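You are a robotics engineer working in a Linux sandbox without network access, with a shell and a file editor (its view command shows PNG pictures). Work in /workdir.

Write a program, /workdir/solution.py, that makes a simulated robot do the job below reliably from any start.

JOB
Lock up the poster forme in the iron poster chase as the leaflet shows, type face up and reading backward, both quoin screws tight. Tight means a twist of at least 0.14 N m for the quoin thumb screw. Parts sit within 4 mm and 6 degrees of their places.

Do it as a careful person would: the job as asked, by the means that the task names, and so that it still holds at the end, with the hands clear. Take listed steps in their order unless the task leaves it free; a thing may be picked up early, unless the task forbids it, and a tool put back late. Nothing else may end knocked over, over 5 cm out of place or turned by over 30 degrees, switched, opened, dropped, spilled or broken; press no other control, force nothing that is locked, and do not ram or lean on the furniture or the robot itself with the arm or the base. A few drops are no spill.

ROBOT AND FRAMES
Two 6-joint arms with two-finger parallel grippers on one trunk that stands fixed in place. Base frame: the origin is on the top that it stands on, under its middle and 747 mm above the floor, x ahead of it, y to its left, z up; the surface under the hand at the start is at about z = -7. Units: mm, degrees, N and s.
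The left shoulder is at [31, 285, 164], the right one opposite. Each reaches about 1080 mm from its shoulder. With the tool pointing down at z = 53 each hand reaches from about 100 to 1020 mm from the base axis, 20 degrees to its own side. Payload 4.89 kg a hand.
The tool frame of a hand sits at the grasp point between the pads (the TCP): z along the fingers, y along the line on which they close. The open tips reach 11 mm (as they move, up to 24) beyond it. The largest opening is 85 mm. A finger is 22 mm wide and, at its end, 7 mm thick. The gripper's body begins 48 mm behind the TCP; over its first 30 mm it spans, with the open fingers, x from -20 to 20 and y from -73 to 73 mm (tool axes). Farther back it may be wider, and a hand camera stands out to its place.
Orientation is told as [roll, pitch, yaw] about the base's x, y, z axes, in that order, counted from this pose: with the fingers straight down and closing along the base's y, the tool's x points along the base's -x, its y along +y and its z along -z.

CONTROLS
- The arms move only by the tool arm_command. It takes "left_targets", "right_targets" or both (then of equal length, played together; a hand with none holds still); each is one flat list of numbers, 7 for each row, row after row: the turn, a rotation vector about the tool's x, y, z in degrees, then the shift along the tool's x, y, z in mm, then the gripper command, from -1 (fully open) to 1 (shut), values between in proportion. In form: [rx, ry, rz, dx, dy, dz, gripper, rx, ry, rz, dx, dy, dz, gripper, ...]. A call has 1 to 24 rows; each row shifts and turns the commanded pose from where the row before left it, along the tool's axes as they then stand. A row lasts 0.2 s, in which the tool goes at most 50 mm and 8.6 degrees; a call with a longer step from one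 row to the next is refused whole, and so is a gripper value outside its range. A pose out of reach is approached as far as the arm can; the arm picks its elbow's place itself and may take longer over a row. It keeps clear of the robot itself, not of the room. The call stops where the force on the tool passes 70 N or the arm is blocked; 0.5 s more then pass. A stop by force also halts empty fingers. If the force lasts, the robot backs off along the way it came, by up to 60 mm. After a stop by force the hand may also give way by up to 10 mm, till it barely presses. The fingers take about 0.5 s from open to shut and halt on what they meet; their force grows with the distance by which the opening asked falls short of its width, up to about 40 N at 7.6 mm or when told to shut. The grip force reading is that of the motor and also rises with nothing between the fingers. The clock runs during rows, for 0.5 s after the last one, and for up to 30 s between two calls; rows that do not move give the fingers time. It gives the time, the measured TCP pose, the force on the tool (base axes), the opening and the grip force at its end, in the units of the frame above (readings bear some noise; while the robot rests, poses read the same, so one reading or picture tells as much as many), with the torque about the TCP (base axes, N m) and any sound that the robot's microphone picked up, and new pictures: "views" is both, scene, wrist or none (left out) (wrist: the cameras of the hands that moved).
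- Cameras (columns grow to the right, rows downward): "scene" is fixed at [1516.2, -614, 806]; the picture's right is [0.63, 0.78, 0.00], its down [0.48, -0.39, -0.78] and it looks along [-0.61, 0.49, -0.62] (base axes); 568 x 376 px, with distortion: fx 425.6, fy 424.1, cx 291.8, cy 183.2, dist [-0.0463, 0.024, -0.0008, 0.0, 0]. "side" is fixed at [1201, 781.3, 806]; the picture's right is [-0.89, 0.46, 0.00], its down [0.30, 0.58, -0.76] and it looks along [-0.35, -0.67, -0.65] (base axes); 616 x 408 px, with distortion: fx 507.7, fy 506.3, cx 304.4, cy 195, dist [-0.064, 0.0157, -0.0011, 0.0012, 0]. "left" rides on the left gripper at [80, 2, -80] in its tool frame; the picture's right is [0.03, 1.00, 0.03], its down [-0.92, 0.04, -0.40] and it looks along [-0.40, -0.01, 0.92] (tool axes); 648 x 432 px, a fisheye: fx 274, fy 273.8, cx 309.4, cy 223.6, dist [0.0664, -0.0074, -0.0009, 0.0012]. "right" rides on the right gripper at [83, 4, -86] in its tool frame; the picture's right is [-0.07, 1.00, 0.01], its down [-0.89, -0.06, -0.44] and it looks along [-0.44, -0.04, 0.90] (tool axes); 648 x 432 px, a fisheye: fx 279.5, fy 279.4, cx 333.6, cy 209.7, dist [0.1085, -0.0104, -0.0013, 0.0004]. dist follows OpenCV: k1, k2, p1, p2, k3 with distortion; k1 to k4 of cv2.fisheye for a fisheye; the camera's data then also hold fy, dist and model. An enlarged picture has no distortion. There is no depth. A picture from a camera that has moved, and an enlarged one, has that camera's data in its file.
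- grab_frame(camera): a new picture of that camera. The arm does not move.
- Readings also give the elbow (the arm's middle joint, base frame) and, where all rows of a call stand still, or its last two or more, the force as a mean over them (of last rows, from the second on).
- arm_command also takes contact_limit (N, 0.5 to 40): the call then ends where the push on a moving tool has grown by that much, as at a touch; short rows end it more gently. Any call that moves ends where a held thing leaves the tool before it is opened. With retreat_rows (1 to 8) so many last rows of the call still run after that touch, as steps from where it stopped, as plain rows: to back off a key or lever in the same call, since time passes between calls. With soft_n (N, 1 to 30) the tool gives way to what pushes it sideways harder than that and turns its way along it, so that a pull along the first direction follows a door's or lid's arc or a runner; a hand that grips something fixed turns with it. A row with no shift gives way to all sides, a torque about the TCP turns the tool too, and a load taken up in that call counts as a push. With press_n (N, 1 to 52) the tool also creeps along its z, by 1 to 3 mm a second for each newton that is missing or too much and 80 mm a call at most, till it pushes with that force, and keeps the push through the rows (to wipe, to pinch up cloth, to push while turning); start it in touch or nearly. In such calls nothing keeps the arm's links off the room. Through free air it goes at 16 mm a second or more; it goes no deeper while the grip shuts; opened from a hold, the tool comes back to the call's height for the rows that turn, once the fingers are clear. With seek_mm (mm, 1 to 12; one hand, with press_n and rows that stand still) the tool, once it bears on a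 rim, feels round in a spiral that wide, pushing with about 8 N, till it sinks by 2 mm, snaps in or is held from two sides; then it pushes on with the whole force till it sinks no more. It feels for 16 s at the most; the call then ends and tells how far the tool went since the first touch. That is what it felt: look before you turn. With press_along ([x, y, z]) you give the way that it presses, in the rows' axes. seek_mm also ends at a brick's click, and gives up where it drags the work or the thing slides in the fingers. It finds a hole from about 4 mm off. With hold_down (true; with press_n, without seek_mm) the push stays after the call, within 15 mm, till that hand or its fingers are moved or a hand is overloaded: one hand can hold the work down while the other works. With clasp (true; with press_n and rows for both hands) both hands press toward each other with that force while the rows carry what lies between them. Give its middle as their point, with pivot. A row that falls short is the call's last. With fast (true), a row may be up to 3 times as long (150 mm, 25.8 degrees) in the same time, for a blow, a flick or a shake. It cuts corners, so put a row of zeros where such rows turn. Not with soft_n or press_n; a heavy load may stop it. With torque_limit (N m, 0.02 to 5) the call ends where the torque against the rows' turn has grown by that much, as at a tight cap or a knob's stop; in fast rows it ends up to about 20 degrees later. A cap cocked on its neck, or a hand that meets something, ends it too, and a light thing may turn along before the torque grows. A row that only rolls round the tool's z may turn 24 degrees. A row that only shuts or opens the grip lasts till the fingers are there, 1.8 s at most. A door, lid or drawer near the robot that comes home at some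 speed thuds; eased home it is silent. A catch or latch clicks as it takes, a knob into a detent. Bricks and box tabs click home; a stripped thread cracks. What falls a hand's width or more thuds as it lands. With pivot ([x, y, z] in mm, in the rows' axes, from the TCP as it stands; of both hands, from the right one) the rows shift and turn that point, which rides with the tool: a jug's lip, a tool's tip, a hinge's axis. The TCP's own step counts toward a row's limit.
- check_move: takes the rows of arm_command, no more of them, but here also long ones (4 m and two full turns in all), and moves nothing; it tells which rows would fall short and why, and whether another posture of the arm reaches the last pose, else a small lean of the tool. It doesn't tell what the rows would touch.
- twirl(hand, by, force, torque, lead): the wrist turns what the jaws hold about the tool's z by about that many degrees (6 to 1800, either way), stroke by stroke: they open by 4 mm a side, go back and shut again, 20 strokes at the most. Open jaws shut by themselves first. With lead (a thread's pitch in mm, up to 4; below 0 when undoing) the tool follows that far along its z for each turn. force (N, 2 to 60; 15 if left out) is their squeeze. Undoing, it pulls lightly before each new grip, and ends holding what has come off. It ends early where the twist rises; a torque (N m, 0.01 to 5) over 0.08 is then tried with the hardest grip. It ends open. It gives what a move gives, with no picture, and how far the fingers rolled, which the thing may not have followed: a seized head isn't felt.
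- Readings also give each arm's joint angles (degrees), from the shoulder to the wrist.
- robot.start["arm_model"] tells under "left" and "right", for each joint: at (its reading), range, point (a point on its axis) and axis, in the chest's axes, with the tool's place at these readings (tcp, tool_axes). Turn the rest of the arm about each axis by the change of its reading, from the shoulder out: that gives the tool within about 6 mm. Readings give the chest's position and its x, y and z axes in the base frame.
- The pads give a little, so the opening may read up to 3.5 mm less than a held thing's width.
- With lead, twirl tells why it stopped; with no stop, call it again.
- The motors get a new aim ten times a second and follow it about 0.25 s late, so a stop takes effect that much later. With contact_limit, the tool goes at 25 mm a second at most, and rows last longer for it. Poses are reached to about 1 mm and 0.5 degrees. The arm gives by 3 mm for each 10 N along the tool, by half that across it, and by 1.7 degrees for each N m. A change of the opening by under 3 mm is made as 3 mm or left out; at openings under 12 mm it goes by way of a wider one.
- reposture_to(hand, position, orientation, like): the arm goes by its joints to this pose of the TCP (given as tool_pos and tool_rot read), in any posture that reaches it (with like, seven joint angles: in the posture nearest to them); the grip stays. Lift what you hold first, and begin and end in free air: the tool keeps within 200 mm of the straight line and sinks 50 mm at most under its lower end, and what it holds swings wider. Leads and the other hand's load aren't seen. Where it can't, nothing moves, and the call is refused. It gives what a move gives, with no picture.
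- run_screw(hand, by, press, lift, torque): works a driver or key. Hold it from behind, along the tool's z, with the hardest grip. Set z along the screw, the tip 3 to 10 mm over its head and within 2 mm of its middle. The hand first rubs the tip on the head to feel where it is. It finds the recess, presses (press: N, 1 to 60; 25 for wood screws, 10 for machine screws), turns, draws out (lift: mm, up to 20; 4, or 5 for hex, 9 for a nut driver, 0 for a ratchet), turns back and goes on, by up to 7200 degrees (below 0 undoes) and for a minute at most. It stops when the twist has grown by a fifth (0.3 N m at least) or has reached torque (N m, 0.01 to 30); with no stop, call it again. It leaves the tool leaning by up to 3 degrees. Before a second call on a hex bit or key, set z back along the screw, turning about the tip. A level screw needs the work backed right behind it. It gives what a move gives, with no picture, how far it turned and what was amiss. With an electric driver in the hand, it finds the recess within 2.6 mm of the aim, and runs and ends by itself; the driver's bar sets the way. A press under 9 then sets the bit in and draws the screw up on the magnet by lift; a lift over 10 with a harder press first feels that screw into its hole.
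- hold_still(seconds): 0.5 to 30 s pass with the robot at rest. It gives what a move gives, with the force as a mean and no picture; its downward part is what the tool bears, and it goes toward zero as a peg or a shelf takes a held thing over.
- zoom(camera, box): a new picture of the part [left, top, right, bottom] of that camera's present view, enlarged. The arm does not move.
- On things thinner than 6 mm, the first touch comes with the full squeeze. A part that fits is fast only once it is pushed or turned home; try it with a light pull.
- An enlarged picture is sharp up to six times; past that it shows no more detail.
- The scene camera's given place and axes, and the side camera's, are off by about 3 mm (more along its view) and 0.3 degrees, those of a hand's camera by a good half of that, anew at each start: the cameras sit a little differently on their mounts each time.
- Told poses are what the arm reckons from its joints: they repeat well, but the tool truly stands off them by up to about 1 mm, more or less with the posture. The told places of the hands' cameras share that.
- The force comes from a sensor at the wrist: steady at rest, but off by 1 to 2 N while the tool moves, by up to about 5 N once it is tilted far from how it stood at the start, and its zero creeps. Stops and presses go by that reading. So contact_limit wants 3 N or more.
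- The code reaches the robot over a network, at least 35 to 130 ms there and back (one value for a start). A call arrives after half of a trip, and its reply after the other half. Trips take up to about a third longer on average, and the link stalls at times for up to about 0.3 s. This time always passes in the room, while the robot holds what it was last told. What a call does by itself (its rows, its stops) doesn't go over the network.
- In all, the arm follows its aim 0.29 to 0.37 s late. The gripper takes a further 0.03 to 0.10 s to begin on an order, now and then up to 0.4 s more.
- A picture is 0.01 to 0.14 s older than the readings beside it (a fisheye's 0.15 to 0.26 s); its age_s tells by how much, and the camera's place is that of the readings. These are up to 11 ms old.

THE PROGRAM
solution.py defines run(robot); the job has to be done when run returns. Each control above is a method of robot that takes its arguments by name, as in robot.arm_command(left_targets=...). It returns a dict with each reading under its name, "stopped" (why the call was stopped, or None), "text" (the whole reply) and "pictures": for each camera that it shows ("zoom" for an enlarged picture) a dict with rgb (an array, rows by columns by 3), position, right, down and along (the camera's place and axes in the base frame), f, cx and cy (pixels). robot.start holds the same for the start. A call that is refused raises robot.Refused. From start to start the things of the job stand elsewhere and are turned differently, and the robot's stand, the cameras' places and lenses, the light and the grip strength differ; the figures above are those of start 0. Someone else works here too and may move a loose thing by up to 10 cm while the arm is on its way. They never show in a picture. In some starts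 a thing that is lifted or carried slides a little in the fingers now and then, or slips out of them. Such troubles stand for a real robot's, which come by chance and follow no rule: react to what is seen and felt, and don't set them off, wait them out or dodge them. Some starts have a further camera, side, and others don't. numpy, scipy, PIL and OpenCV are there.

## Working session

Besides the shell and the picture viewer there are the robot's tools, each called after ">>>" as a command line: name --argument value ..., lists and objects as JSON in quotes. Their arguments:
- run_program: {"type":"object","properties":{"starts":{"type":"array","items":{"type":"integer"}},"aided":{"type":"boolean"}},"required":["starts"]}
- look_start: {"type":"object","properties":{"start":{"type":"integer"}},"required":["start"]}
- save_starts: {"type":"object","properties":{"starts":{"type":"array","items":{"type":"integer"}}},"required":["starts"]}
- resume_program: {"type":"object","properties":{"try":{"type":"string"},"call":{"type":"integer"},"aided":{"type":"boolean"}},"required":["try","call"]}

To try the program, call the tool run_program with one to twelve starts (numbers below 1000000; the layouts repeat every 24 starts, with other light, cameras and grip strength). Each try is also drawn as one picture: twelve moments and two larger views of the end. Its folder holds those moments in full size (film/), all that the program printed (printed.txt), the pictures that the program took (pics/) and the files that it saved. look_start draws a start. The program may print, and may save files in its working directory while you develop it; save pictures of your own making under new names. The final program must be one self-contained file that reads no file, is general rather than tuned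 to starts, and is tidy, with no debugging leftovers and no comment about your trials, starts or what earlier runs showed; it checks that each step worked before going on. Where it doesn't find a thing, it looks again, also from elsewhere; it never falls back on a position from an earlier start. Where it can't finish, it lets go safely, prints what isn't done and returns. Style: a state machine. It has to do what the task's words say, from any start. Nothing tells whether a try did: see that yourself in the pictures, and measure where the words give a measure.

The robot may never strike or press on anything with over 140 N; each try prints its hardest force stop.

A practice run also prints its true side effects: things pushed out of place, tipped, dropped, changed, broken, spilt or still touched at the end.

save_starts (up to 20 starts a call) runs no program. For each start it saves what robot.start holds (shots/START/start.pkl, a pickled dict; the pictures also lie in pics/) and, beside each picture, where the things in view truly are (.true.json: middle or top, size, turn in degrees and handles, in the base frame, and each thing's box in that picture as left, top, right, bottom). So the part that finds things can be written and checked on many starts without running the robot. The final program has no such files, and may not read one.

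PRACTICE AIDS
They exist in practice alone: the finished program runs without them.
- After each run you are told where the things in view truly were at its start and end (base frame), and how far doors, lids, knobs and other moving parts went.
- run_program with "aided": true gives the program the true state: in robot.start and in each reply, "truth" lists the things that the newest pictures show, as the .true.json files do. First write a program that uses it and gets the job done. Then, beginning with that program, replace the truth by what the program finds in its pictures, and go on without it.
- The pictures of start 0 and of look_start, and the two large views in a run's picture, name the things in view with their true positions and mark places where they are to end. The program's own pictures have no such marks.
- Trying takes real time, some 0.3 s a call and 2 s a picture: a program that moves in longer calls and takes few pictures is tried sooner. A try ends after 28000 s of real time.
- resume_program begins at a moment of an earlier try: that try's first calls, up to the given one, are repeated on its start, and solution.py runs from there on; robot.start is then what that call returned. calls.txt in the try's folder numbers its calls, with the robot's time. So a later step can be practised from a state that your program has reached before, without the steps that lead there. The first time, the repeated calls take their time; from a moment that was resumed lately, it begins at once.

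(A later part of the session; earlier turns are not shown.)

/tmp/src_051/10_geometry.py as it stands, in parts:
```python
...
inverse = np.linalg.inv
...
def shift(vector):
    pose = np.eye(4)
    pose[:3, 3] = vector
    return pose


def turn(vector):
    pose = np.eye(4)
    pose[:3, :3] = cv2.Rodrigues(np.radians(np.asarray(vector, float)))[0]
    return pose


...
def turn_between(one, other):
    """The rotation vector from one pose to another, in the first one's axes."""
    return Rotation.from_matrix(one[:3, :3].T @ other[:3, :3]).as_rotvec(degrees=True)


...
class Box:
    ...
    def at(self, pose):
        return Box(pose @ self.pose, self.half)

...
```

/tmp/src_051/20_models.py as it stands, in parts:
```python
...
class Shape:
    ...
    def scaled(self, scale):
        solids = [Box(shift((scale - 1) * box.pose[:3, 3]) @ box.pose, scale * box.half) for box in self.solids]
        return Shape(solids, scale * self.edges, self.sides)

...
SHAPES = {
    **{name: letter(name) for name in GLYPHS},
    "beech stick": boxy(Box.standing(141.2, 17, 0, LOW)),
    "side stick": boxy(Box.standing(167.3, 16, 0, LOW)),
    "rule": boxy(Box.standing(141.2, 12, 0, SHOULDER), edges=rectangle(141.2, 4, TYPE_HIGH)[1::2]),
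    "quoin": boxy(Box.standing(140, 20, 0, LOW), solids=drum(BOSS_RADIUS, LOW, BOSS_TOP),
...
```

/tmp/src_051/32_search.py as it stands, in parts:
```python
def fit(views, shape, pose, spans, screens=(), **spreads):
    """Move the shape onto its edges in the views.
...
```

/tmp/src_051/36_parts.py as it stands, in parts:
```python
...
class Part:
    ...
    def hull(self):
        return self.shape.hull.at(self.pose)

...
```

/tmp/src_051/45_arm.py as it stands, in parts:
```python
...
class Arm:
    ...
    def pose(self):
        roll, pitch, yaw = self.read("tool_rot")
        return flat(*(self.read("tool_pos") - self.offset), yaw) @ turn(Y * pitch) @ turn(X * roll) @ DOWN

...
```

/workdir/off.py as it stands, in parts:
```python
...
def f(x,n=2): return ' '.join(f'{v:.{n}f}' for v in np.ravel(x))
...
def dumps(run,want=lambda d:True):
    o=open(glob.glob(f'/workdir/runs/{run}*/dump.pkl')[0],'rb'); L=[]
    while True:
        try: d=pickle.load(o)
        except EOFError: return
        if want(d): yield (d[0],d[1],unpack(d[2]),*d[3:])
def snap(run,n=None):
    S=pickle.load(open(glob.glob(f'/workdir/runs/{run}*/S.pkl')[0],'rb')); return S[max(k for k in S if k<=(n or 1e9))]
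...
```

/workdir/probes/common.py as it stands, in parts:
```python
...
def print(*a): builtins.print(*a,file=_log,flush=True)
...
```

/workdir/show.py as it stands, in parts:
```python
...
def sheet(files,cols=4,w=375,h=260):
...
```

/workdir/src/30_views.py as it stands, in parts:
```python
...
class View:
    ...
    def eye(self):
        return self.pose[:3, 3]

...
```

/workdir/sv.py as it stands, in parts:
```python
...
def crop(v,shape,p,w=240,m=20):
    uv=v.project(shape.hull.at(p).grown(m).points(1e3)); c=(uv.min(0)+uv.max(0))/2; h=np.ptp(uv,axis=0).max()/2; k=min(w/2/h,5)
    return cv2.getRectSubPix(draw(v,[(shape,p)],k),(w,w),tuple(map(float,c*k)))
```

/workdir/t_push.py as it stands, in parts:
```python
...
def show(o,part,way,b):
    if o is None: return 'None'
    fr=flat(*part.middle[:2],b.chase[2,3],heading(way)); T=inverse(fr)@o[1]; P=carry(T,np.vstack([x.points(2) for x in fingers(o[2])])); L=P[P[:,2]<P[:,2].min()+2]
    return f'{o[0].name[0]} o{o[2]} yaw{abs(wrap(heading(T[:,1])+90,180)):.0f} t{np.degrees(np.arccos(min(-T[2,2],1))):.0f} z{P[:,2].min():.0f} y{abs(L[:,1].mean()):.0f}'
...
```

```bash
cd /workdir && cat > t.py <<'E'
from sv import *
run='051_start305'; sc=snap(run)['scale']; ims=[]
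for d in dumps(run,lambda d:d[3]=='E' and d[0]=='hold' and d[1]<460):
    v=d[2]; shape=SHAPES['E'].scaled(sc).at(d[5]); R=[]
    t=time.time()
    for pitch in range(-60,61,15):
        for dz in (0,8):
            m=d[4]@shift(Z*dz)@turn(Y*pitch)
            for spans in (dict(x=7,z=6,ry=9),dict(x=2,z=2,ry=3),dict(x=.7,y=.7,ry=1,rx=1,rz=1.5)): m,_,s=fit([v],shape,m,spans)
            R.append((s,m))
    R.sort(key=first,reverse=True)
    for s,m in R[:3]: e=inverse(d[4])@m; print(d[1],f(s),f(e[:3,3],1),f(turn_between(np.eye(4),e),1))
    print(time.time()-t, f(shape.hull.pose[:3,3]))
    ims.append(crop(v,shape,R[0][1],370,8))
show.sheet(ims[:4],4,370,370)
E
OMP_NUM_THREADS=1 python t.py; sed -n 1,140p src/45_arm.py; cat src/50_rig.py
```

```text
438 0.68 -6.4 0.6 11.1 -0.2 57.1 1.0
438 0.63 0.5 0.4 13.2 -0.2 15.4 0.3
438 0.58 -8.5 -0.1 8.9 -0.3 46.6 0.4
0.4005463123321533 0.10 -0.23 -0.81
441 0.60 -5.3 -0.0 9.6 -0.7 57.2 0.7
441 0.60 -5.4 -0.1 9.8 -0.7 57.2 0.7
441 0.55 0.7 0.6 11.0 -0.3 11.9 0.4
0.38933324813842773 0.10 -0.23 -0.81
444 0.65 -5.9 -0.1 10.6 -0.9 57.1 -0.0
444 0.55 -8.5 -0.1 8.8 -0.8 46.7 0.2
444 0.55 -8.6 -0.0 8.8 -0.8 46.7 0.2
0.3661613464355469 0.10 -0.23 -0.81
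451 0.68 -6.6 -0.1 10.9 -1.0 57.1 -0.4
451 0.55 -8.6 -0.0 8.6 -0.7 46.6 0.2
451 0.52 0.5 0.3 11.1 0.2 12.4 0.8
0.38166117668151855 0.10 -0.23 -0.81
459 0.71 0.1 0.7 13.5 -0.7 15.3 -0.0
459 0.68 -6.1 -0.0 10.6 -0.8 57.1 -0.2
459 0.56 0.8 0.5 10.9 0.0 12.5 0.5
0.3809854984283447 0.10 -0.23 -0.81
# ----------------------------------------------------------------------------
# One arm of the robot
# ----------------------------------------------------------------------------
SLIP_LAG = 3  # so many rows pass before a slip is noticed


class Setback(Exception):
    """A step did not work; the weight tells how much of the job's patience that uses up."""

    def __init__(self, message, weight=1.0):
        super().__init__(message)
        self.weight = weight


class Arm:
    def __init__(self, robot, name, readings):
        self.robot, self.name, self.readings = robot, name, readings
        self.linkage = Linkage(1 if name == "left" else -1)
        self.asked, self.parked = WIDE, PARKED
        self.held, self.hold, self.gripped = None, None, 0.0
        self.correction, self.offset = np.eye(4), np.zeros(3)
        self.lens = View(robot.start["pictures"][name])
        self.mount = inverse(self.pose) @ self.lens.told

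    def read(self, what):
        return np.array(self.readings[f"{self.name}_{what}"], float)

    @property
    def pose(self):
        roll, pitch, yaw = self.read("tool_rot")
        return flat(*(self.read("tool_pos") - self.offset), yaw) @ turn(Y * pitch) @ turn(X * roll) @ DOWN

    @property
    def posture(self):
        return self.linkage.postures(self.pose)[0]

    @property
    def opening(self):
        return float(self.read("opening"))

    @property
    def force(self):
        return self.read("contact_force")

    @property
    def load(self):
        return self.held.boxes(self.hold) if self.held else []

    def balls(self, posture):
        upper, lower = self.linkage.body(posture[None])
        load = [np.insert(box.points(30), 3, 0, 1) for box in self.load]
        hand = placed_balls(self.linkage.poses(posture), np.vstack([hand_balls(WIDE), *load]))
        return np.hstack([upper[:, ::2], lower[:, ::2], hand])[0]

    def call(self, control, **arguments):
        try:
            reply = getattr(self.robot, control)(**arguments)
        except self.robot.Refused as refusal:
            raise Setback(f"{control} was refused: {refusal}") from None
        self.readings.update(reply)
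        return reply

    def play(self, poses, **options):
        """Send the tool through the poses, one for each row. Returns why it was stopped, if it was."""
        trail = np.array([self.pose, *poses])
        rows = [[*turn_between(one, other), *(inverse(one) @ other)[:3, 3], 1 - 2 * self.asked / WIDE]
                for one, other in zip(trail, poses)]
        for index in range(0, len(rows), 24):
            targets = {f"{self.name}_targets": np.ravel(rows[index:index + 24]).tolist()}
            stopped = self.call("arm_command", **targets, **options)["stopped"]
            if self.held and self.opening < self.gripped - 3.5:
                part, self.held = self.held, None
                part.pose = trail[max(norm((trail - self.pose)[:, :3, 3]).argmin() - SLIP_LAG, 0)] @ self.hold
                part.forget()
                raise Setback(f"the {part.name} has slipped out of the jaws")
            if stopped and "blocked" in stopped:
                raise Setback(f"the {self.name} arm was blocked", 5)
            if stopped:
                return stopped
        return None

    def straight(self, goal, stride=12.0, **options):
        start = self.pose
        way, spin = goal[:3, 3] - start[:3, 3], turn_between(start, goal)
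        count = int(max(norm(way) / stride, norm(spin) / min(stride, 7))) + 1
        shares = np.arange(1, count + 1) / count
        return self.play([shift(share * way) @ start @ turn(share * spin) for share in shares], **options)

    def slide(self, way, stride=12.0, **options):
        return self.straight(shift(way) @ self.pose, stride, **options)

    def feel(self, way, force=3.0, stride=2.5):
        """Move gently; tells whether the tool met something."""
        return bool(self.slide(way, stride, contact_limit=force))

    def feel_to(self, goal, force=3.0, stride=2.5):
        """Move gently to where a pose is; tells whether the tool was held up on the way."""
        self.feel((goal - self.pose)[:3, 3], force, stride)
        return norm((goal - self.pose)[:3, 3]) > 3

    def settle(self, goal, tolerance=0.4):
        for _ in range(3):
            if norm(goal[:3, 3] - self.pose[:3, 3]) < tolerance and norm(turn_between(self.pose, goal)) < 0.4:
                break
            if self.straight(goal):
                raise Setback(f"the {self.name} hand was held up")

    def travel(self, postures):
        poses = self.linkage.poses(postures)
        costs = [max(norm(other[:3, 3] - one[:3, 3]) / 42, norm(turn_between(one, other)) / 7.5, 1e-6)
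                 for one, other in zip(poses, poses[1:])]
        progress = np.cumsum([0, *costs])
        pace = np.cumsum([0.5, *np.ones(int(progress[-1])), 0.5])
        rows = np.column_stack([np.interp(pace / pace[-1] * progress[-1], progress, column) for column in postures.T])
        return self.play(self.linkage.poses(rows))

    def grip(self, opening):
        self.asked = float(np.clip(opening, 0, WIDE))
        self.play([self.pose] * 2)

    def view(self, picture):
        view = View(picture, self.screens())
        view.arm, view.tool = self, shift(self.offset) @ self.pose
        self.correct(view)
        return view

    def correct(self, view):
        view.pose = shift(-self.offset) @ view.tool @ self.correction @ inverse(view.tool) @ view.told

    def screens(self):
        """The parts of the gripper that stand in its camera's view."""
        opening = max(self.opening, 0)
        links = [Box.between([-21, side * (opening / 2 - 1), tip_reach(opening) - 34], [21, side * 78, -110])
                 for side in (-1, 1)]
        palm = [Box.standing(44, 100, -150, -54), Box.standing(72, 100, -150, -66)]
        return [box.at(self.pose) for box in (*(finger.grown(1.5) for finger in fingers(opening)), *links, *palm)]


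# ----------------------------------------------------------------------------
# Both arms and the cameras at the bench: getting about and taking pictures
# ----------------------------------------------------------------------------
def ball_points(centre, radius):
    return centre + radius * np.array([toward(yaw) for yaw in range(0, 360, 30)])


def surroundings(part, pose):
    """What a close picture of a part takes in; a screw's is wider, so that its knurls don't show."""
    box = part.shape.hull.at(pose)
    return np.vstack([box.grown(12).points(1e3), ball_points(box.pose[:3, 3], 130 if part.kind == "screw" else 70)])


class Rig:
    def __init__(self, robot, bench):
        self.robot, self.bench = robot, bench
        readings = dict(robot.start)
        self.arms = [Arm(robot, name, readings) for name in ("right", "left")]
        self.fixed = [name for name in ("scene", "side") if name in robot.start["pictures"]]

    def other(self, arm):
        return self.arms[arm is self.arms[0]]

    def space(self, arm, without=()):
        """The room that this arm has while the other one is parked."""
        other = self.other(arm)
        return Space(arm.linkage, [TRUNK, *self.bench.tall()], self.bench.low([arm.held, *without]), self.bench.top,
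                     other.balls(other.parked))

    def make_sure_of_room(self, arm, poses):
        if self.space(arm).arm_room(arm.linkage.postures(poses), arm.asked).min() < -3:
            raise Setback(f"the {arm.name} arm has no room where it is to go")

    def go(self, arm, pose, opening=None):
        """Take the hand through free air to a pose; the other arm makes way first."""
        arm.asked = arm.asked if opening is None else opening
        self.make_sure_of_room(arm, pose)
        other = self.other(arm)
        if norm((other.posture - other.parked) * EFFORT) > 30:
            self.drive(other, other.parked)
        self.drive(arm, arm.linkage.postures(pose)[0])

    def drive(self, arm, posture):
        """Take an arm to a posture, past the other one as it stands."""
        other, opening = self.other(arm), max(arm.opening, arm.asked)
        space = replace(self.space(arm), other=other.balls(other.posture))
        routes = (space.route(arm.posture, posture, opening, arm.load, effort) for effort in (1, 2, 3))
        route = next((route for route in routes if route is not None), None)
        if route is None:
            raise Setback(f"the {arm.name} arm has no free way")
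        stopped = arm.travel(route)
        if stopped:
            raise Setback(f"the {arm.name} arm was stopped: {stopped}", 4)

    def viewpoints(self, arm, centre, distance, without=()):
        """Poses from which the hand's camera sees a point past what it holds, and what each costs."""
        out = unit((centre - arm.linkage.shoulder) * [1, 1, 0])
        sight = arm.mount[:3, 3] + distance * unit(Z - 0.2 * X + 0.25 * Y * bool(arm.held))
        choices = lattice([0, 8, 16, 24, 32, 40, -12, -24, -36], range(0, 360, 15)).reshape(-1, 2)
        poses = np.array([shift(centre) @ turn(np.cross(out, Z) * tilt) @ turn(Z * yaw) @ DOWN @ shift(-sight)
                          for tilt, yaw in choices])
        space, postures, opening = self.space(arm, without), arm.linkage.postures(poses), max(arm.opening, 0)
        free = space.arm_room(postures, opening) > 12
        free[free] = space.tip_room(poses[free], [*fingers(opening), *arm.load]) > 10
        eyes = (poses @ arm.mount)[:, :3, 3]
        for box in space.tall:
            free &= ~box.grown(12).hides(centre + 15 * Z, eyes) | (box.distance(centre + 15 * Z) < 22)
        slant = np.degrees(np.arccos(unit(eyes - centre)[:, 2]))
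        costs = np.abs(choices[:, 0]) / 2 + slant + norm((postures - arm.posture) * EFFORT) / 40 + awkwardness(postures)
        return poses[free], costs[free]

    def zoom(self, camera, whole, points):
        """An enlarged picture of those of the points that lie in the camera's whole view."""
        pixels = whole.project(np.reshape(points, (-1, 3)))
        middle = np.clip((pixels.min(0) + pixels.max(0)) / 2, 25, whole.size - 25)
        half = np.maximum(np.ptp(pixels, axis=0) / 2, 24)
        box = [*np.maximum(middle - half, 0), *np.minimum(middle + half, whole.size - 1)]
        return self.arms[0].call("zoom", camera=camera, box=[int(side) for side in box])["pictures"]["zoom"]

    def look(self, arm, points, at_load=False):
        """An enlarged picture of the points from where the hand is."""
        arm.play([arm.pose])
        arm.lens.pose = arm.pose @ arm.mount
        view = arm.view(self.zoom(arm.name, arm.lens, points))
        view.screens += [*self.bench.screens(), *(box.grown(2).at(arm.pose) for box in arm.load if not at_load)]
        return view

    def look_around(self, arm):
        """The whole view of a hand's camera."""
        arm.play([arm.pose])
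        view = arm.view(arm.call("grab_frame", camera=arm.name)["pictures"][arm.name])
        view.screens += self.bench.screens()
        return view

    def visit(self, centre, radius, distance, arms=None, shun=(), all_round=False):
        """Take a hand over a point for a picture, away from the eyes of the views to shun; None if it can't be.

        To see the point all round, the hand is also rolled otherwise than it was for those views.
        """
        offers = []
        for arm in arms or self.arms:
            for stretch in (1, 1.25, 1.6, 2.1, 2.8, 0.8):
                for pose, cost in zip(*self.viewpoints(arm, centre, stretch * distance)):
                    likeness = sum(max(0, 110 - norm((pose @ arm.mount)[:3, 3] - view.eye)) for view in shun)
                    likeness += sum(50 * pose[:3, 0] @ view.tool[:3, 0] for view in shun if all_round)
                    offers.append((cost + 45 * abs(np.log(stretch)) + likeness, arm, pose))
        if not offers:
            return None
        _, arm, pose = min(offers, key=lambda offer: offer[0])
        self.go(arm, pose)
        return self.look(arm, ball_points(centre, radius))
```

View /workdir/v/a.png

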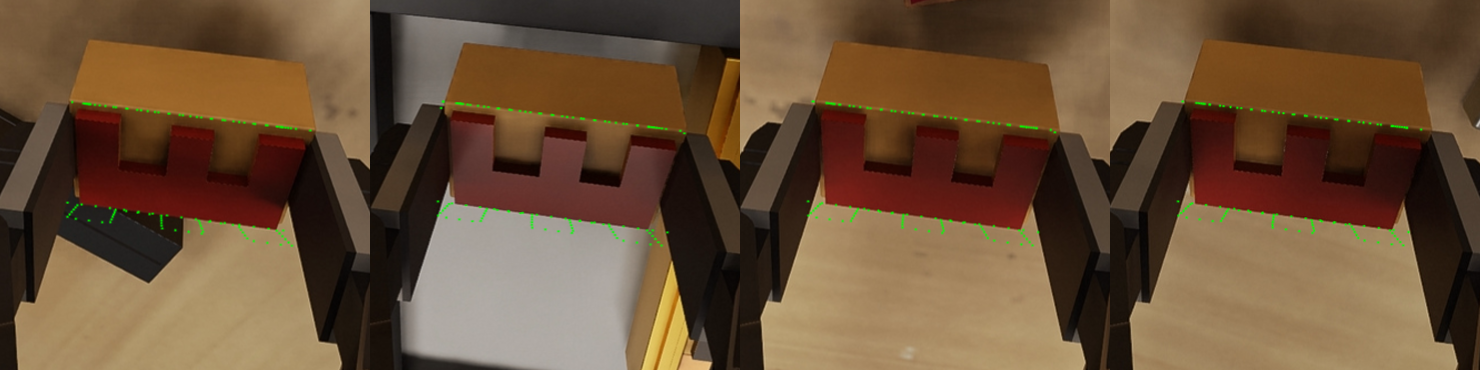

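```bash
cd /workdir && cat > t.py <<'E'
from sv import *
run='051_start305'; sc=snap(run)['scale']; ims=[]
for d in dumps(run,lambda d:d[3]=='E' and d[0]=='hold' and d[1]<460):
    v=d[2]; shape=SHAPES['E'].scaled(sc).at(d[5]); R=[]
    for pitch in range(-30,31,6):
        for dz in (10,14,18):
            m=d[4]@shift(Z*dz)@turn(Y*pitch)
            for spans in (dict(x=5,z=4,ry=6),dict(x=2,z=2,ry=3),dict(x=.7,y=.7,ry=1,rx=1,rz=1.5)): m,_,s=fit([v],shape,m,spans)
            R.append((s,m,pitch,dz))
    R.sort(key=first,reverse=True)
    for s,m,p,dz in R[:6]: e=inverse(d[4])@m; print(d[1],f(s),f(e[:3,3],1),f(turn_between(np.eye(4),e),1),'from',p,dz)
    ims.append(crop(v,shape,R[0][1],370,8))
show.sheet(ims[:4],4,370,370)
E
OMP_NUM_THREADS=1 python t.py
```

```text
438 0.73 -0.9 0.8 15.0 -0.7 15.0 -0.1 from 6 18
438 0.69 0.1 0.5 13.6 -0.5 15.3 -0.1 from 18 18
438 0.68 0.2 0.5 13.5 -0.5 15.3 -0.0 from 12 10
438 0.67 0.3 0.4 13.3 -0.4 15.3 0.1 from 18 10
438 0.63 0.5 0.4 13.2 -0.3 15.4 0.2 from 18 14
438 0.63 0.5 0.3 13.1 -0.1 15.5 0.4 from 12 14
441 0.68 -0.7 0.8 14.4 -0.9 14.4 0.0 from 12 18
441 0.68 -0.7 0.8 14.4 -0.9 14.4 0.0 from 18 18
441 0.60 -1.6 0.7 15.6 -0.4 13.9 0.3 from 24 18
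441 0.56 0.6 0.6 11.0 -0.3 11.9 0.4 from 12 10
441 0.56 0.6 0.6 11.0 -0.3 11.9 0.4 from 12 14
441 0.55 0.7 0.6 11.0 -0.3 11.9 0.4 from 6 14
444 0.59 0.5 0.3 13.1 0.1 15.6 0.9 from 12 18
444 0.56 0.6 0.3 12.9 0.1 15.7 0.8 from 24 18
444 0.54 0.7 -0.2 11.0 0.2 12.7 0.9 from 12 10
444 0.54 0.8 -0.2 11.0 0.2 12.7 0.9 from 18 10
444 0.54 0.6 -0.2 11.2 0.2 12.6 0.9 from 18 18
444 0.54 0.7 -0.2 11.0 0.2 12.7 0.9 from 6 14
451 0.59 0.4 0.5 12.8 -0.5 15.6 0.1 from 24 18
451 0.59 0.6 0.4 12.7 -0.4 15.6 0.3 from 6 14
451 0.58 0.6 0.4 12.7 -0.3 15.6 0.4 from 12 18
451 0.53 0.6 -0.2 10.9 0.7 12.5 1.3 from 12 10
451 0.53 0.6 -0.2 10.9 0.7 12.5 1.3 from 12 14
451 0.53 0.6 0.4 10.9 0.1 12.5 0.7 from 18 14
459 0.72 -0.1 0.8 13.8 -0.7 15.2 -0.0 from 12 18
459 0.72 -0.1 0.8 13.7 -0.7 15.2 -0.0 from 18 18
459 0.72 -0.0 0.7 13.6 -0.7 15.2 -0.0 from 24 18
459 0.66 0.3 0.7 13.2 -0.6 15.4 -0.0 from 18 14
459 0.65 0.4 0.7 13.2 -0.6 15.4 -0.0 from 6 10
459 0.64 0.5 0.6 13.1 -0.6 15.5 -0.0 from 12 10
```

View /workdir/v/a.png

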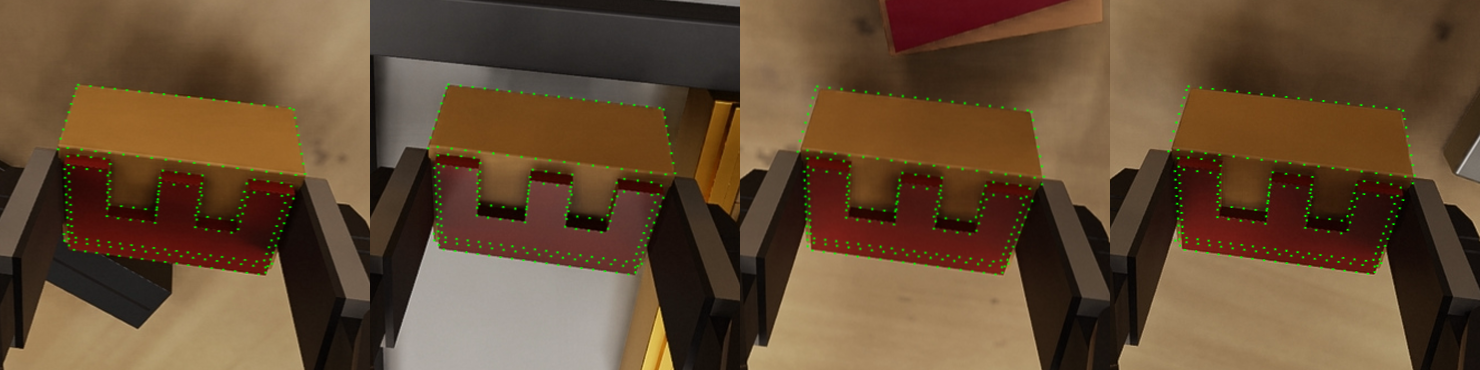

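```bash
cd /workdir && for d in runs/04[2-9]* runs/05*; do [ -f $d/log.txt ] && awk -v d=$d '/^\[/{n=$1" "$2" "$3" "$4} /  hold /{ m=0; for(i=9;i<=NF;i++) if($i>m) m=$i; if ($4>5||$4<-5||$2>5||$2<-5||$7>8||$7<-8||m<0.55) print d,n,$0}' $d/log.txt; done | grep -v 051_start305 | cut -c6-150 | head -70; sed -n 1,140p src/60_grasps.py
```

```text
042_start229 [288] PLAN rule t   hold 0.0 0.0 -0.0 r -0.0 -0.0 -0.0 0.08 0.00 0.00 -0.05 -0.05
042_start229 [288] PLAN rule t   hold 0.0 -0.0 -0.0 r -0.0 -0.0 -0.0 0.08 0.00 0.00 -0.05 -0.05
042_start229 [741] PLAN side stick   hold -0.0 -0.0 0.0 r 0.0 -0.0 0.0 0.08 0.00 0.00 -0.05 -0.05
042_start229 [741] PLAN side stick   hold 3.7 0.4 -7.3 r 0.5 12.3 0.4 0.08 0.00 0.00 -0.05 0.59
042_start233 [91] PLAN beech stick   hold -0.1 -0.8 -0.0 r -0.9 -0.2 -1.5 0.44 0.36 0.36
042_start233 [448] PLAN E t   hold -0.3 -0.7 -0.1 r 0.5 1.4 0.3 0.53 0.38 0.39
042_start238 [478] PLAN rule t   hold -0.8 -0.4 6.6 r -0.2 -0.2 0.4 0.66 0.68 0.75
042_start244 [137] PLAN N t   hold -0.5 -0.5 -0.2 r 0.7 -0.4 -2.5 0.49 0.42 0.45
042_start244 [154] RECOVER N t   hold -2.6 -0.6 -6.5 r -0.7 -0.4 0.0 0.47 0.40 0.49
042_start244 [162] RECOVER N t   hold 0.8 -0.9 1.2 r -0.6 0.5 -0.3 0.52 0.45 0.47
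042_start244 [170] RECOVER N t   hold 1.6 0.7 -0.3 r 0.5 -0.7 0.9 0.49 0.45 0.45
042_start244 [178] RECOVER N t   hold -5.0 0.6 -6.1 r -0.3 -0.4 -0.6 0.51 0.45 0.56
042_start244 [186] RECOVER N t   hold 6.5 -0.3 1.4 r 0.3 -0.3 0.3 0.24 0.22 0.24
042_start244 [247] PLAN N t   hold -0.9 -0.2 -1.0 r 0.0 -0.8 -0.3 0.35 0.28 0.35
042_start244 [261] RECOVER N t   hold -0.2 0.1 -1.5 r 0.1 -0.8 0.3 0.39 0.30 0.35
042_start244 [268] RECOVER N t   hold 7.8 -1.1 5.0 r 0.1 0.3 0.1 0.34 0.26 0.38
042_start244 [276] RECOVER N t   hold 7.3 -1.0 4.9 r 0.1 0.4 0.2 0.35 0.27 0.42
043_start254 [802] PLAN quoin t   hold -0.5 -0.5 -0.0 r -0.5 -0.6 1.3 0.52 0.49 0.41 0.24 0.22
043_start261 [762] RAKE None t   hold 0.2 -0.2 1.5 r 0.0 -8.4 0.1 0.67 0.65 0.82 0.77 0.66
043_start261 [889] PLAN L t   hold 2.3 0.1 -5.1 r 1.2 -1.4 0.8 0.63 0.54 0.63 0.15
043_start268 [940] PLAN screw t   hold -4.8 -0.5 5.6 r -0.0 -0.0 0.0 0.78 0.77 0.79
044_start248 [552] RAKE None t   hold -5.7 -0.6 4.6 r 0.3 6.5 -0.1 0.73 0.66 0.82 0.52 0.44
044_start250 [203] RAKE T t   hold -5.8 0.2 4.7 r 0.1 -8.9 -0.2 0.71 0.63 0.72 0.62 0.44
044_start251 [685] PLAN beech stick   hold 0.0 -0.0 0.0 r -0.0 0.0 -0.0 0.08 0.00 0.00 -0.05 -0.05
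044_start251 [685] PLAN beech stick   hold 0.0 0.0 0.0 r 0.0 0.0 0.0 0.08 0.00 0.00 -0.05 -0.05
044_start256 [275] PLAN I t   hold 3.6 -0.5 -5.4 r 0.1 -1.2 0.1 0.64 0.65 0.69 0.30
044_start258 [601] PLAN beech stick   hold 0.0 0.5 0.7 r -0.4 1.5 0.0 0.49 0.40 0.43 0.38 0.34
044_start258 [601] PLAN beech stick   hold -0.2 -0.6 -0.1 r 0.3 -0.9 0.9 0.45 0.36 0.38 0.21 0.38
044_start259 [537] PLAN beech stick   hold -0.2 0.2 -0.1 r -1.1 -0.2 0.6 0.52 0.49 0.49
044_start271 [727] PLAN quoin t   hold -0.0 0.0 0.0 r -0.0 -0.0 -0.0 0.08 0.00 0.00 -0.05 -0.05
044_start271 [727] PLAN quoin t   hold 0.0 0.0 0.0 r -0.0 0.0 0.0 0.08 0.00 0.00 -0.05 -0.05
045_start264 [1057] PLAN screw t   hold -5.7 -0.1 8.4 r -0.0 -0.0 0.0 0.84 0.81 0.84
045_start266 [387] PLAN E t   hold -1.8 0.5 5.3 r -0.5 -0.8 -0.5 0.68 0.62 0.73 0.41
045_start266 [696] PLAN quoin t   hold -0.4 -0.8 0.3 r -1.4 -0.6 -0.8 0.45 0.41 0.39 0.26 0.29
045_start266 [696] PLAN quoin t   hold -3.1 -0.1 3.1 r -1.2 -0.3 0.4 0.51 0.51 0.51 0.30 0.29
045_start269 [393] RAKE E t   hold 0.9 0.1 -4.3 r 0.2 11.1 0.4 0.08 0.00 0.00 -0.05 0.47
045_start272 [628] RAKE E t   hold 3.1 0.9 0.2 r 0.2 -10.2 -1.0 0.46 0.53 0.51 0.58 0.43
045_start272 [640] RAKE None t   hold -7.3 0.2 8.9 r -0.9 -1.8 -0.3 0.54 0.42 0.75 0.69 0.38
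045_start275 [842] PLAN quoin t   hold -5.2 0.0 1.7 r -0.7 -2.9 -1.4 0.50 0.48 0.50 0.40 0.42
046_start276 [519] PLAN E t   hold -0.9 0.4 0.9 r 0.8 0.6 0.4 0.54 0.44 0.48 0.19
046_start277 [796] PLAN side stick   hold 1.6 -0.4 -3.6 r 0.0 7.5 -0.3 0.08 0.00 0.00 -0.05 0.51
046_start285 [198] RAKE T t   hold 0.0 -0.0 0.0 r -0.0 0.0 0.0 0.08 0.00 0.00 -0.05 -0.05
046_start285 [198] RAKE T t   hold -0.0 -0.0 0.0 r -0.0 0.0 -0.0 0.08 0.00 0.00 -0.05 -0.05
046_start287 [386] PLAN rule t   hold -0.4 -0.1 5.4 r -0.1 -0.2 0.2 0.77 0.78 0.78
048_start289 [490] PLAN S t   hold 0.1 0.2 6.8 r -0.3 -0.9 0.1 0.34 0.32 0.69 0.66
048_start290 [171] PLAN I t   hold -0.6 -0.1 6.6 r -0.6 -2.7 -0.3 0.49 0.51 0.77 0.64
048_start290 [754] PLAN quoin t   hold -5.0 -0.4 5.0 r 0.1 -3.0 -0.8 0.47 0.46 0.50 0.45 0.34
048_start292 [167] PLAN N t   hold 1.8 -0.2 1.9 r 0.2 -2.0 0.4 0.40 0.54 0.54 0.26
048_start292 [553] PLAN A t   hold 0.3 -0.1 0.9 r 0.9 -2.2 0.9 0.54 0.48 0.48 0.47
048_start294 [584] PLAN L t   hold 0.4 -0.7 -0.2 r 0.2 0.1 -0.6 0.54 0.52 0.52 0.38
049_start279 [347] PLAN rule t   hold -0.9 -0.0 9.2 r 0.0 -0.1 0.1 0.81 0.76 0.82
049_start295 [549] RAKE E t   hold -0.0 0.0 0.0 r -0.0 -0.0 -0.0 0.08 0.00 0.00 -0.05 -0.05
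049_start295 [549] RAKE E t   hold -1.7 -0.1 -0.6 r 0.2 4.9 0.3 0.08 0.00 0.00 -0.05 0.29
049_start301 [384] RAKE E t   hold -1.0 -0.3 6.0 r -0.3 1.3 0.0 0.70 0.68 0.71 0.67 0.64
049_start316 [222] PLAN I t   hold -1.5 -0.1 0.9 r 1.0 -0.8 -1.7 0.46 0.37 0.38 0.17
049_start316 [222] PLAN I t   hold 0.1 -0.1 -0.4 r 1.5 -0.4 -1.0 0.47 0.38 0.39 0.13
049_start316 [516] RAKE rule t   hold 0.3 0.1 -1.5 r -0.4 8.0 -1.0 0.08 0.00 0.00 -0.05 0.46
051_start307 [421] RAKE rule t   hold -0.1 -0.6 0.8 r -0.5 -0.1 -0.6 0.53 0.46 0.37
051_start328 [562] PLAN beech stick   hold 0.1 -0.4 -1.1 r -1.5 0.2 -0.2 0.46 0.40 0.44 0.30 0.33
051_start328 [562] PLAN beech stick   hold -2.5 -0.0 4.8 r -0.8 -1.2 0.1 0.49 0.51 0.51 0.28 0.29
051_start330 [609] PLAN beech stick   hold 0.5 -0.4 -0.3 r -1.5 -0.2 -1.3 0.46 0.42 0.28 0.20 0.32
051_start330 [609] PLAN beech stick   hold -0.5 -0.0 1.1 r -0.8 -0.4 0.1 0.50 0.45 0.45 0.22 0.36
# ----------------------------------------------------------------------------
# Choosing grasps, and where to put a part down to take it anew
# ----------------------------------------------------------------------------
HOVER, PAD_DEPTH, SHALLOW = 40.0, 9.0, 6.5
ROW_GAPS, FINGER_GAPS = (-1, 1, 3), (16, 17.5, 19, 21)  # how far from its place a part is let go, along and across
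STANDOFF = 60.0  # from where a hand comes in to take a part over
MARGIN, LEAST_MARGIN = 6.0, 2.5  # the room that an arm keeps round it: as a rule, and where there is no other way
DETOUR = 300.0  # the cost of putting a part down and taking it anew


@dataclass(eq=False)
class Grasp:
    """The tool's pose in a part's frame when the jaws are shut on it."""
    pose: np.ndarray
    width: float
    cost: float
    lean: tuple = (0, 0, 0)

    @property
    def squared(self):
        """The grasp once the jaws have turned the part square to them."""
        pads = shift(Z * (tip_reach(self.width) - PAD_DEPTH))
        return Grasp(self.pose @ pads @ turn(self.lean) @ inverse(pads), self.width, self.cost)

    def suits(self, rest):
        """Whether the gripper stays clear of the ground when the part rests so."""
        tool = rest @ self.squared.pose
        balls = placed_balls(tool[None], hand_balls(self.width))[0]
        return (balls[:, 2] - balls[:, 3]).min() > 10 and carry(tool, tip_corners(self.width))[:, 2].min() > 1.5


def bite(width, tip, tilt=0.0, flip=0.0):
    """The tool over the origin, closing along y, with its lowest corner at the height `tip`."""
    angle = np.radians(abs(tilt))
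    height = tip + PAD_DEPTH * np.cos(angle) + FINGER_WIDTH / 2 * np.sin(angle)
    return shift(Z * height) @ turn(Y * tilt) @ turn(Z * flip) @ DOWN @ shift(Z * (PAD_DEPTH - tip_reach(width)))


def head_grasps(part, yaws, tilts):
    """Grasps across a screw's head; the tilts count from its axis."""
    width, middle = part.shape.size[0], part.shape.solids[0].pose[:3, 3]
    jaws = DOWN @ shift(Z * (3.5 - tip_reach(width)))
    return [Grasp(flat(*middle, yaw) @ turn(Y * tilt) @ turn(Z * flip) @ jaws, width, abs(tilt))
            for yaw, tilt, flip in itertools.product(yaws, tilts, (0, 180))]


def tip_corners(opening):
    return np.vstack([box.points(1e3) for box in fingers(opening)[::2]])


def screw_grasps(part, rest):
    """The grasps across a screw's head that come from above, raised where the tips would touch the bench."""
    grasps = []
    for grasp in head_grasps(part, range(0, 180, 15), range(-180, 180, 10)):
        tool = rest @ grasp.pose
        if abs(tool[2, 1]) < 0.3 and tool[2, 2] < -0.45:
            rise = max(2.5 - carry(tool, tip_corners(grasp.width + 8))[:, 2].min(), 0)
            cost = 100 * (1 + tool[2, 2] + abs(tool[2, 1])) + 4 * rise
            grasps.append(Grasp(inverse(rest) @ shift(Z * rise) @ tool, grasp.width, cost))
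    return grasps


def carrying_grasps(part, rest):
    """The ways to take a part squarely when it lies on one of its faces."""
    if part.kind == "screw":
        return screw_grasps(part, rest)
    box, grasps = part.boxes(np.eye(4))[0], []
    size, middle = np.abs(rest[:3, :3] @ (2 * box.half)), carry(rest, box.pose[:3, 3])
    tips = [2.5, 6.0]
    for yaw in (0, 90):
        length, width = size[1::-1] if yaw == 90 else size[:2]
        endwise = abs(toward(yaw + 90) @ rest[:3, 2]) > 0.5
        if width > 60:
            continue
        offsets = np.array([0, -1, 1]) * min(length / 3.5, 8)
        if length > 60:
            offsets = np.linspace(-1, 1, 7) * (length / 2 - 10)
        for offset, tilt, flip, tip in itertools.product(offsets, range(-55, 56, 11), (0, 180), tips):
            if not (endwise and part.kind == "quoin" and abs(offset) < 25):
                pose = inverse(rest) @ flat(*middle[:2], 0, yaw) @ shift(X * offset) @ bite(width, tip, tilt, flip)
                grasps.append(Grasp(pose, width, abs(tilt) / 2 + abs(offset) + 8 * (tip - tips[0])))
    return grasps


def leaning_grasps(part, rest):
    """Grasps whose jaws come down a little askew, for a narrow part that no hand can take squarely."""
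    grasps = []
    for grasp, angle in itertools.product(carrying_grasps(part, rest)[::2], (-12, -6, 6, 12)):
        if grasp.width < 22 and part.kind != "screw":
            tool, pads = rest @ grasp.pose, shift(Z * (tip_reach(grasp.width) - PAD_DEPTH))
            lean = angle * np.cross(tool[:3, 1], Z) @ tool[:3, :3]
            rise = np.radians(abs(angle)) * (grasp.width / 2 + 11)
            pose = inverse(rest) @ shift(Z * rise) @ tool @ pads @ turn(-lean) @ inverse(pads)
            grasps.append(Grasp(pose, grasp.width, grasp.cost + 4 * abs(angle), lean))
    return grasps


def passing_holds(part, rest, arms):
    """A sample of the ways to take a part on one face that let it stand upright, or a quarter turn nearer to that."""
    better = [other for other in part.rests() if other[2, 2] > 0.9 + min(rest[2, 2], 0)]
    grasps = [grasp for grasp in carrying_grasps(part, rest) if grasp.suits(rest) and any(map(grasp.suits, better))]
    return thinned(sorted(((grasp.cost, arm, grasp, None) for grasp in grasps for arm in arms), key=first), 30)


@dataclass
class Setting:
    """How a part goes into the chase: the grasps that suit, and the poses at which it is let go."""
    grasps: list
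    poses: list
    nudges: tuple = ((0, 0),)  # the shifts at which to lower it, to be tried in turn
    slid: bool = False
    drop: float = 0.0

    @staticmethod
    def of(part, bench, along, across):
        """Most parts are slid along their row in the jaws, a gap for a finger off, to be pushed across it later.

        The last two sticks have no such room and are let go just over it; a quoin is held by its boss.
        """
        (_, width, height), scale = 2 * part.shape.solids[0].half, bench.scale
        tilts, offsets, yaws, spins, tip = (0, -9, 9, -18, 18, -27, 27), (0, -12, 12), (0,), (0, 180), 2.5
        nudges, slid, drop, start = ((3.5, 0), (6, 0), (9.5, 0)), True, 0.0, [along, -across, 0]
        if part.kind in GLYPHS:
            offsets, spins = (0, -5, 5), (0, 180) if part.kind == "I" else (0,)
        elif part.kind == "quoin":
            width, tip, slid, start = 2 * scale * BOSS_RADIUS, height + 1.2, False, 0 * X
            tilts, offsets, yaws = (0, -6, 6), (0,), (0, 90)
            nudges = ((0, 0), (-1, 0), (1, 0), (0, -0.9), (0, 0.9), (-2, 0), (2, 0))
        elif part.kind == "screw":
            grasps = head_grasps(part, range(0, 180, 30), (0, -15, 15, -30, 30, -45, 45, -55, 55))
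            return Setting(grasps, [part.place @ turn(Z * spin) for spin in range(0, 360, 20)])
        elif part in map(first, bench.locks()):
            tip, slid = height - SHALLOW, False
            drop = scale * TYPE_HIGH + 1.2 - tip
            nudges, start = ((0, 0), (0, -2)), [3.5, -3, drop] if part.kind == "beech stick" else [0, -5.5, drop]
        grasps = [Grasp(turn(Z * yaw) @ shift(X * offset) @ bite(width, tip, tilt, flip), width,
                        abs(tilt) + abs(offset) + yaw / 6)
                  for yaw, offset, tilt, flip in itertools.product(yaws, offsets, tilts, (0, 180))]
        return Setting(grasps, [part.place @ flat(*start, spin) for spin in spins], nudges, slid, drop)
```

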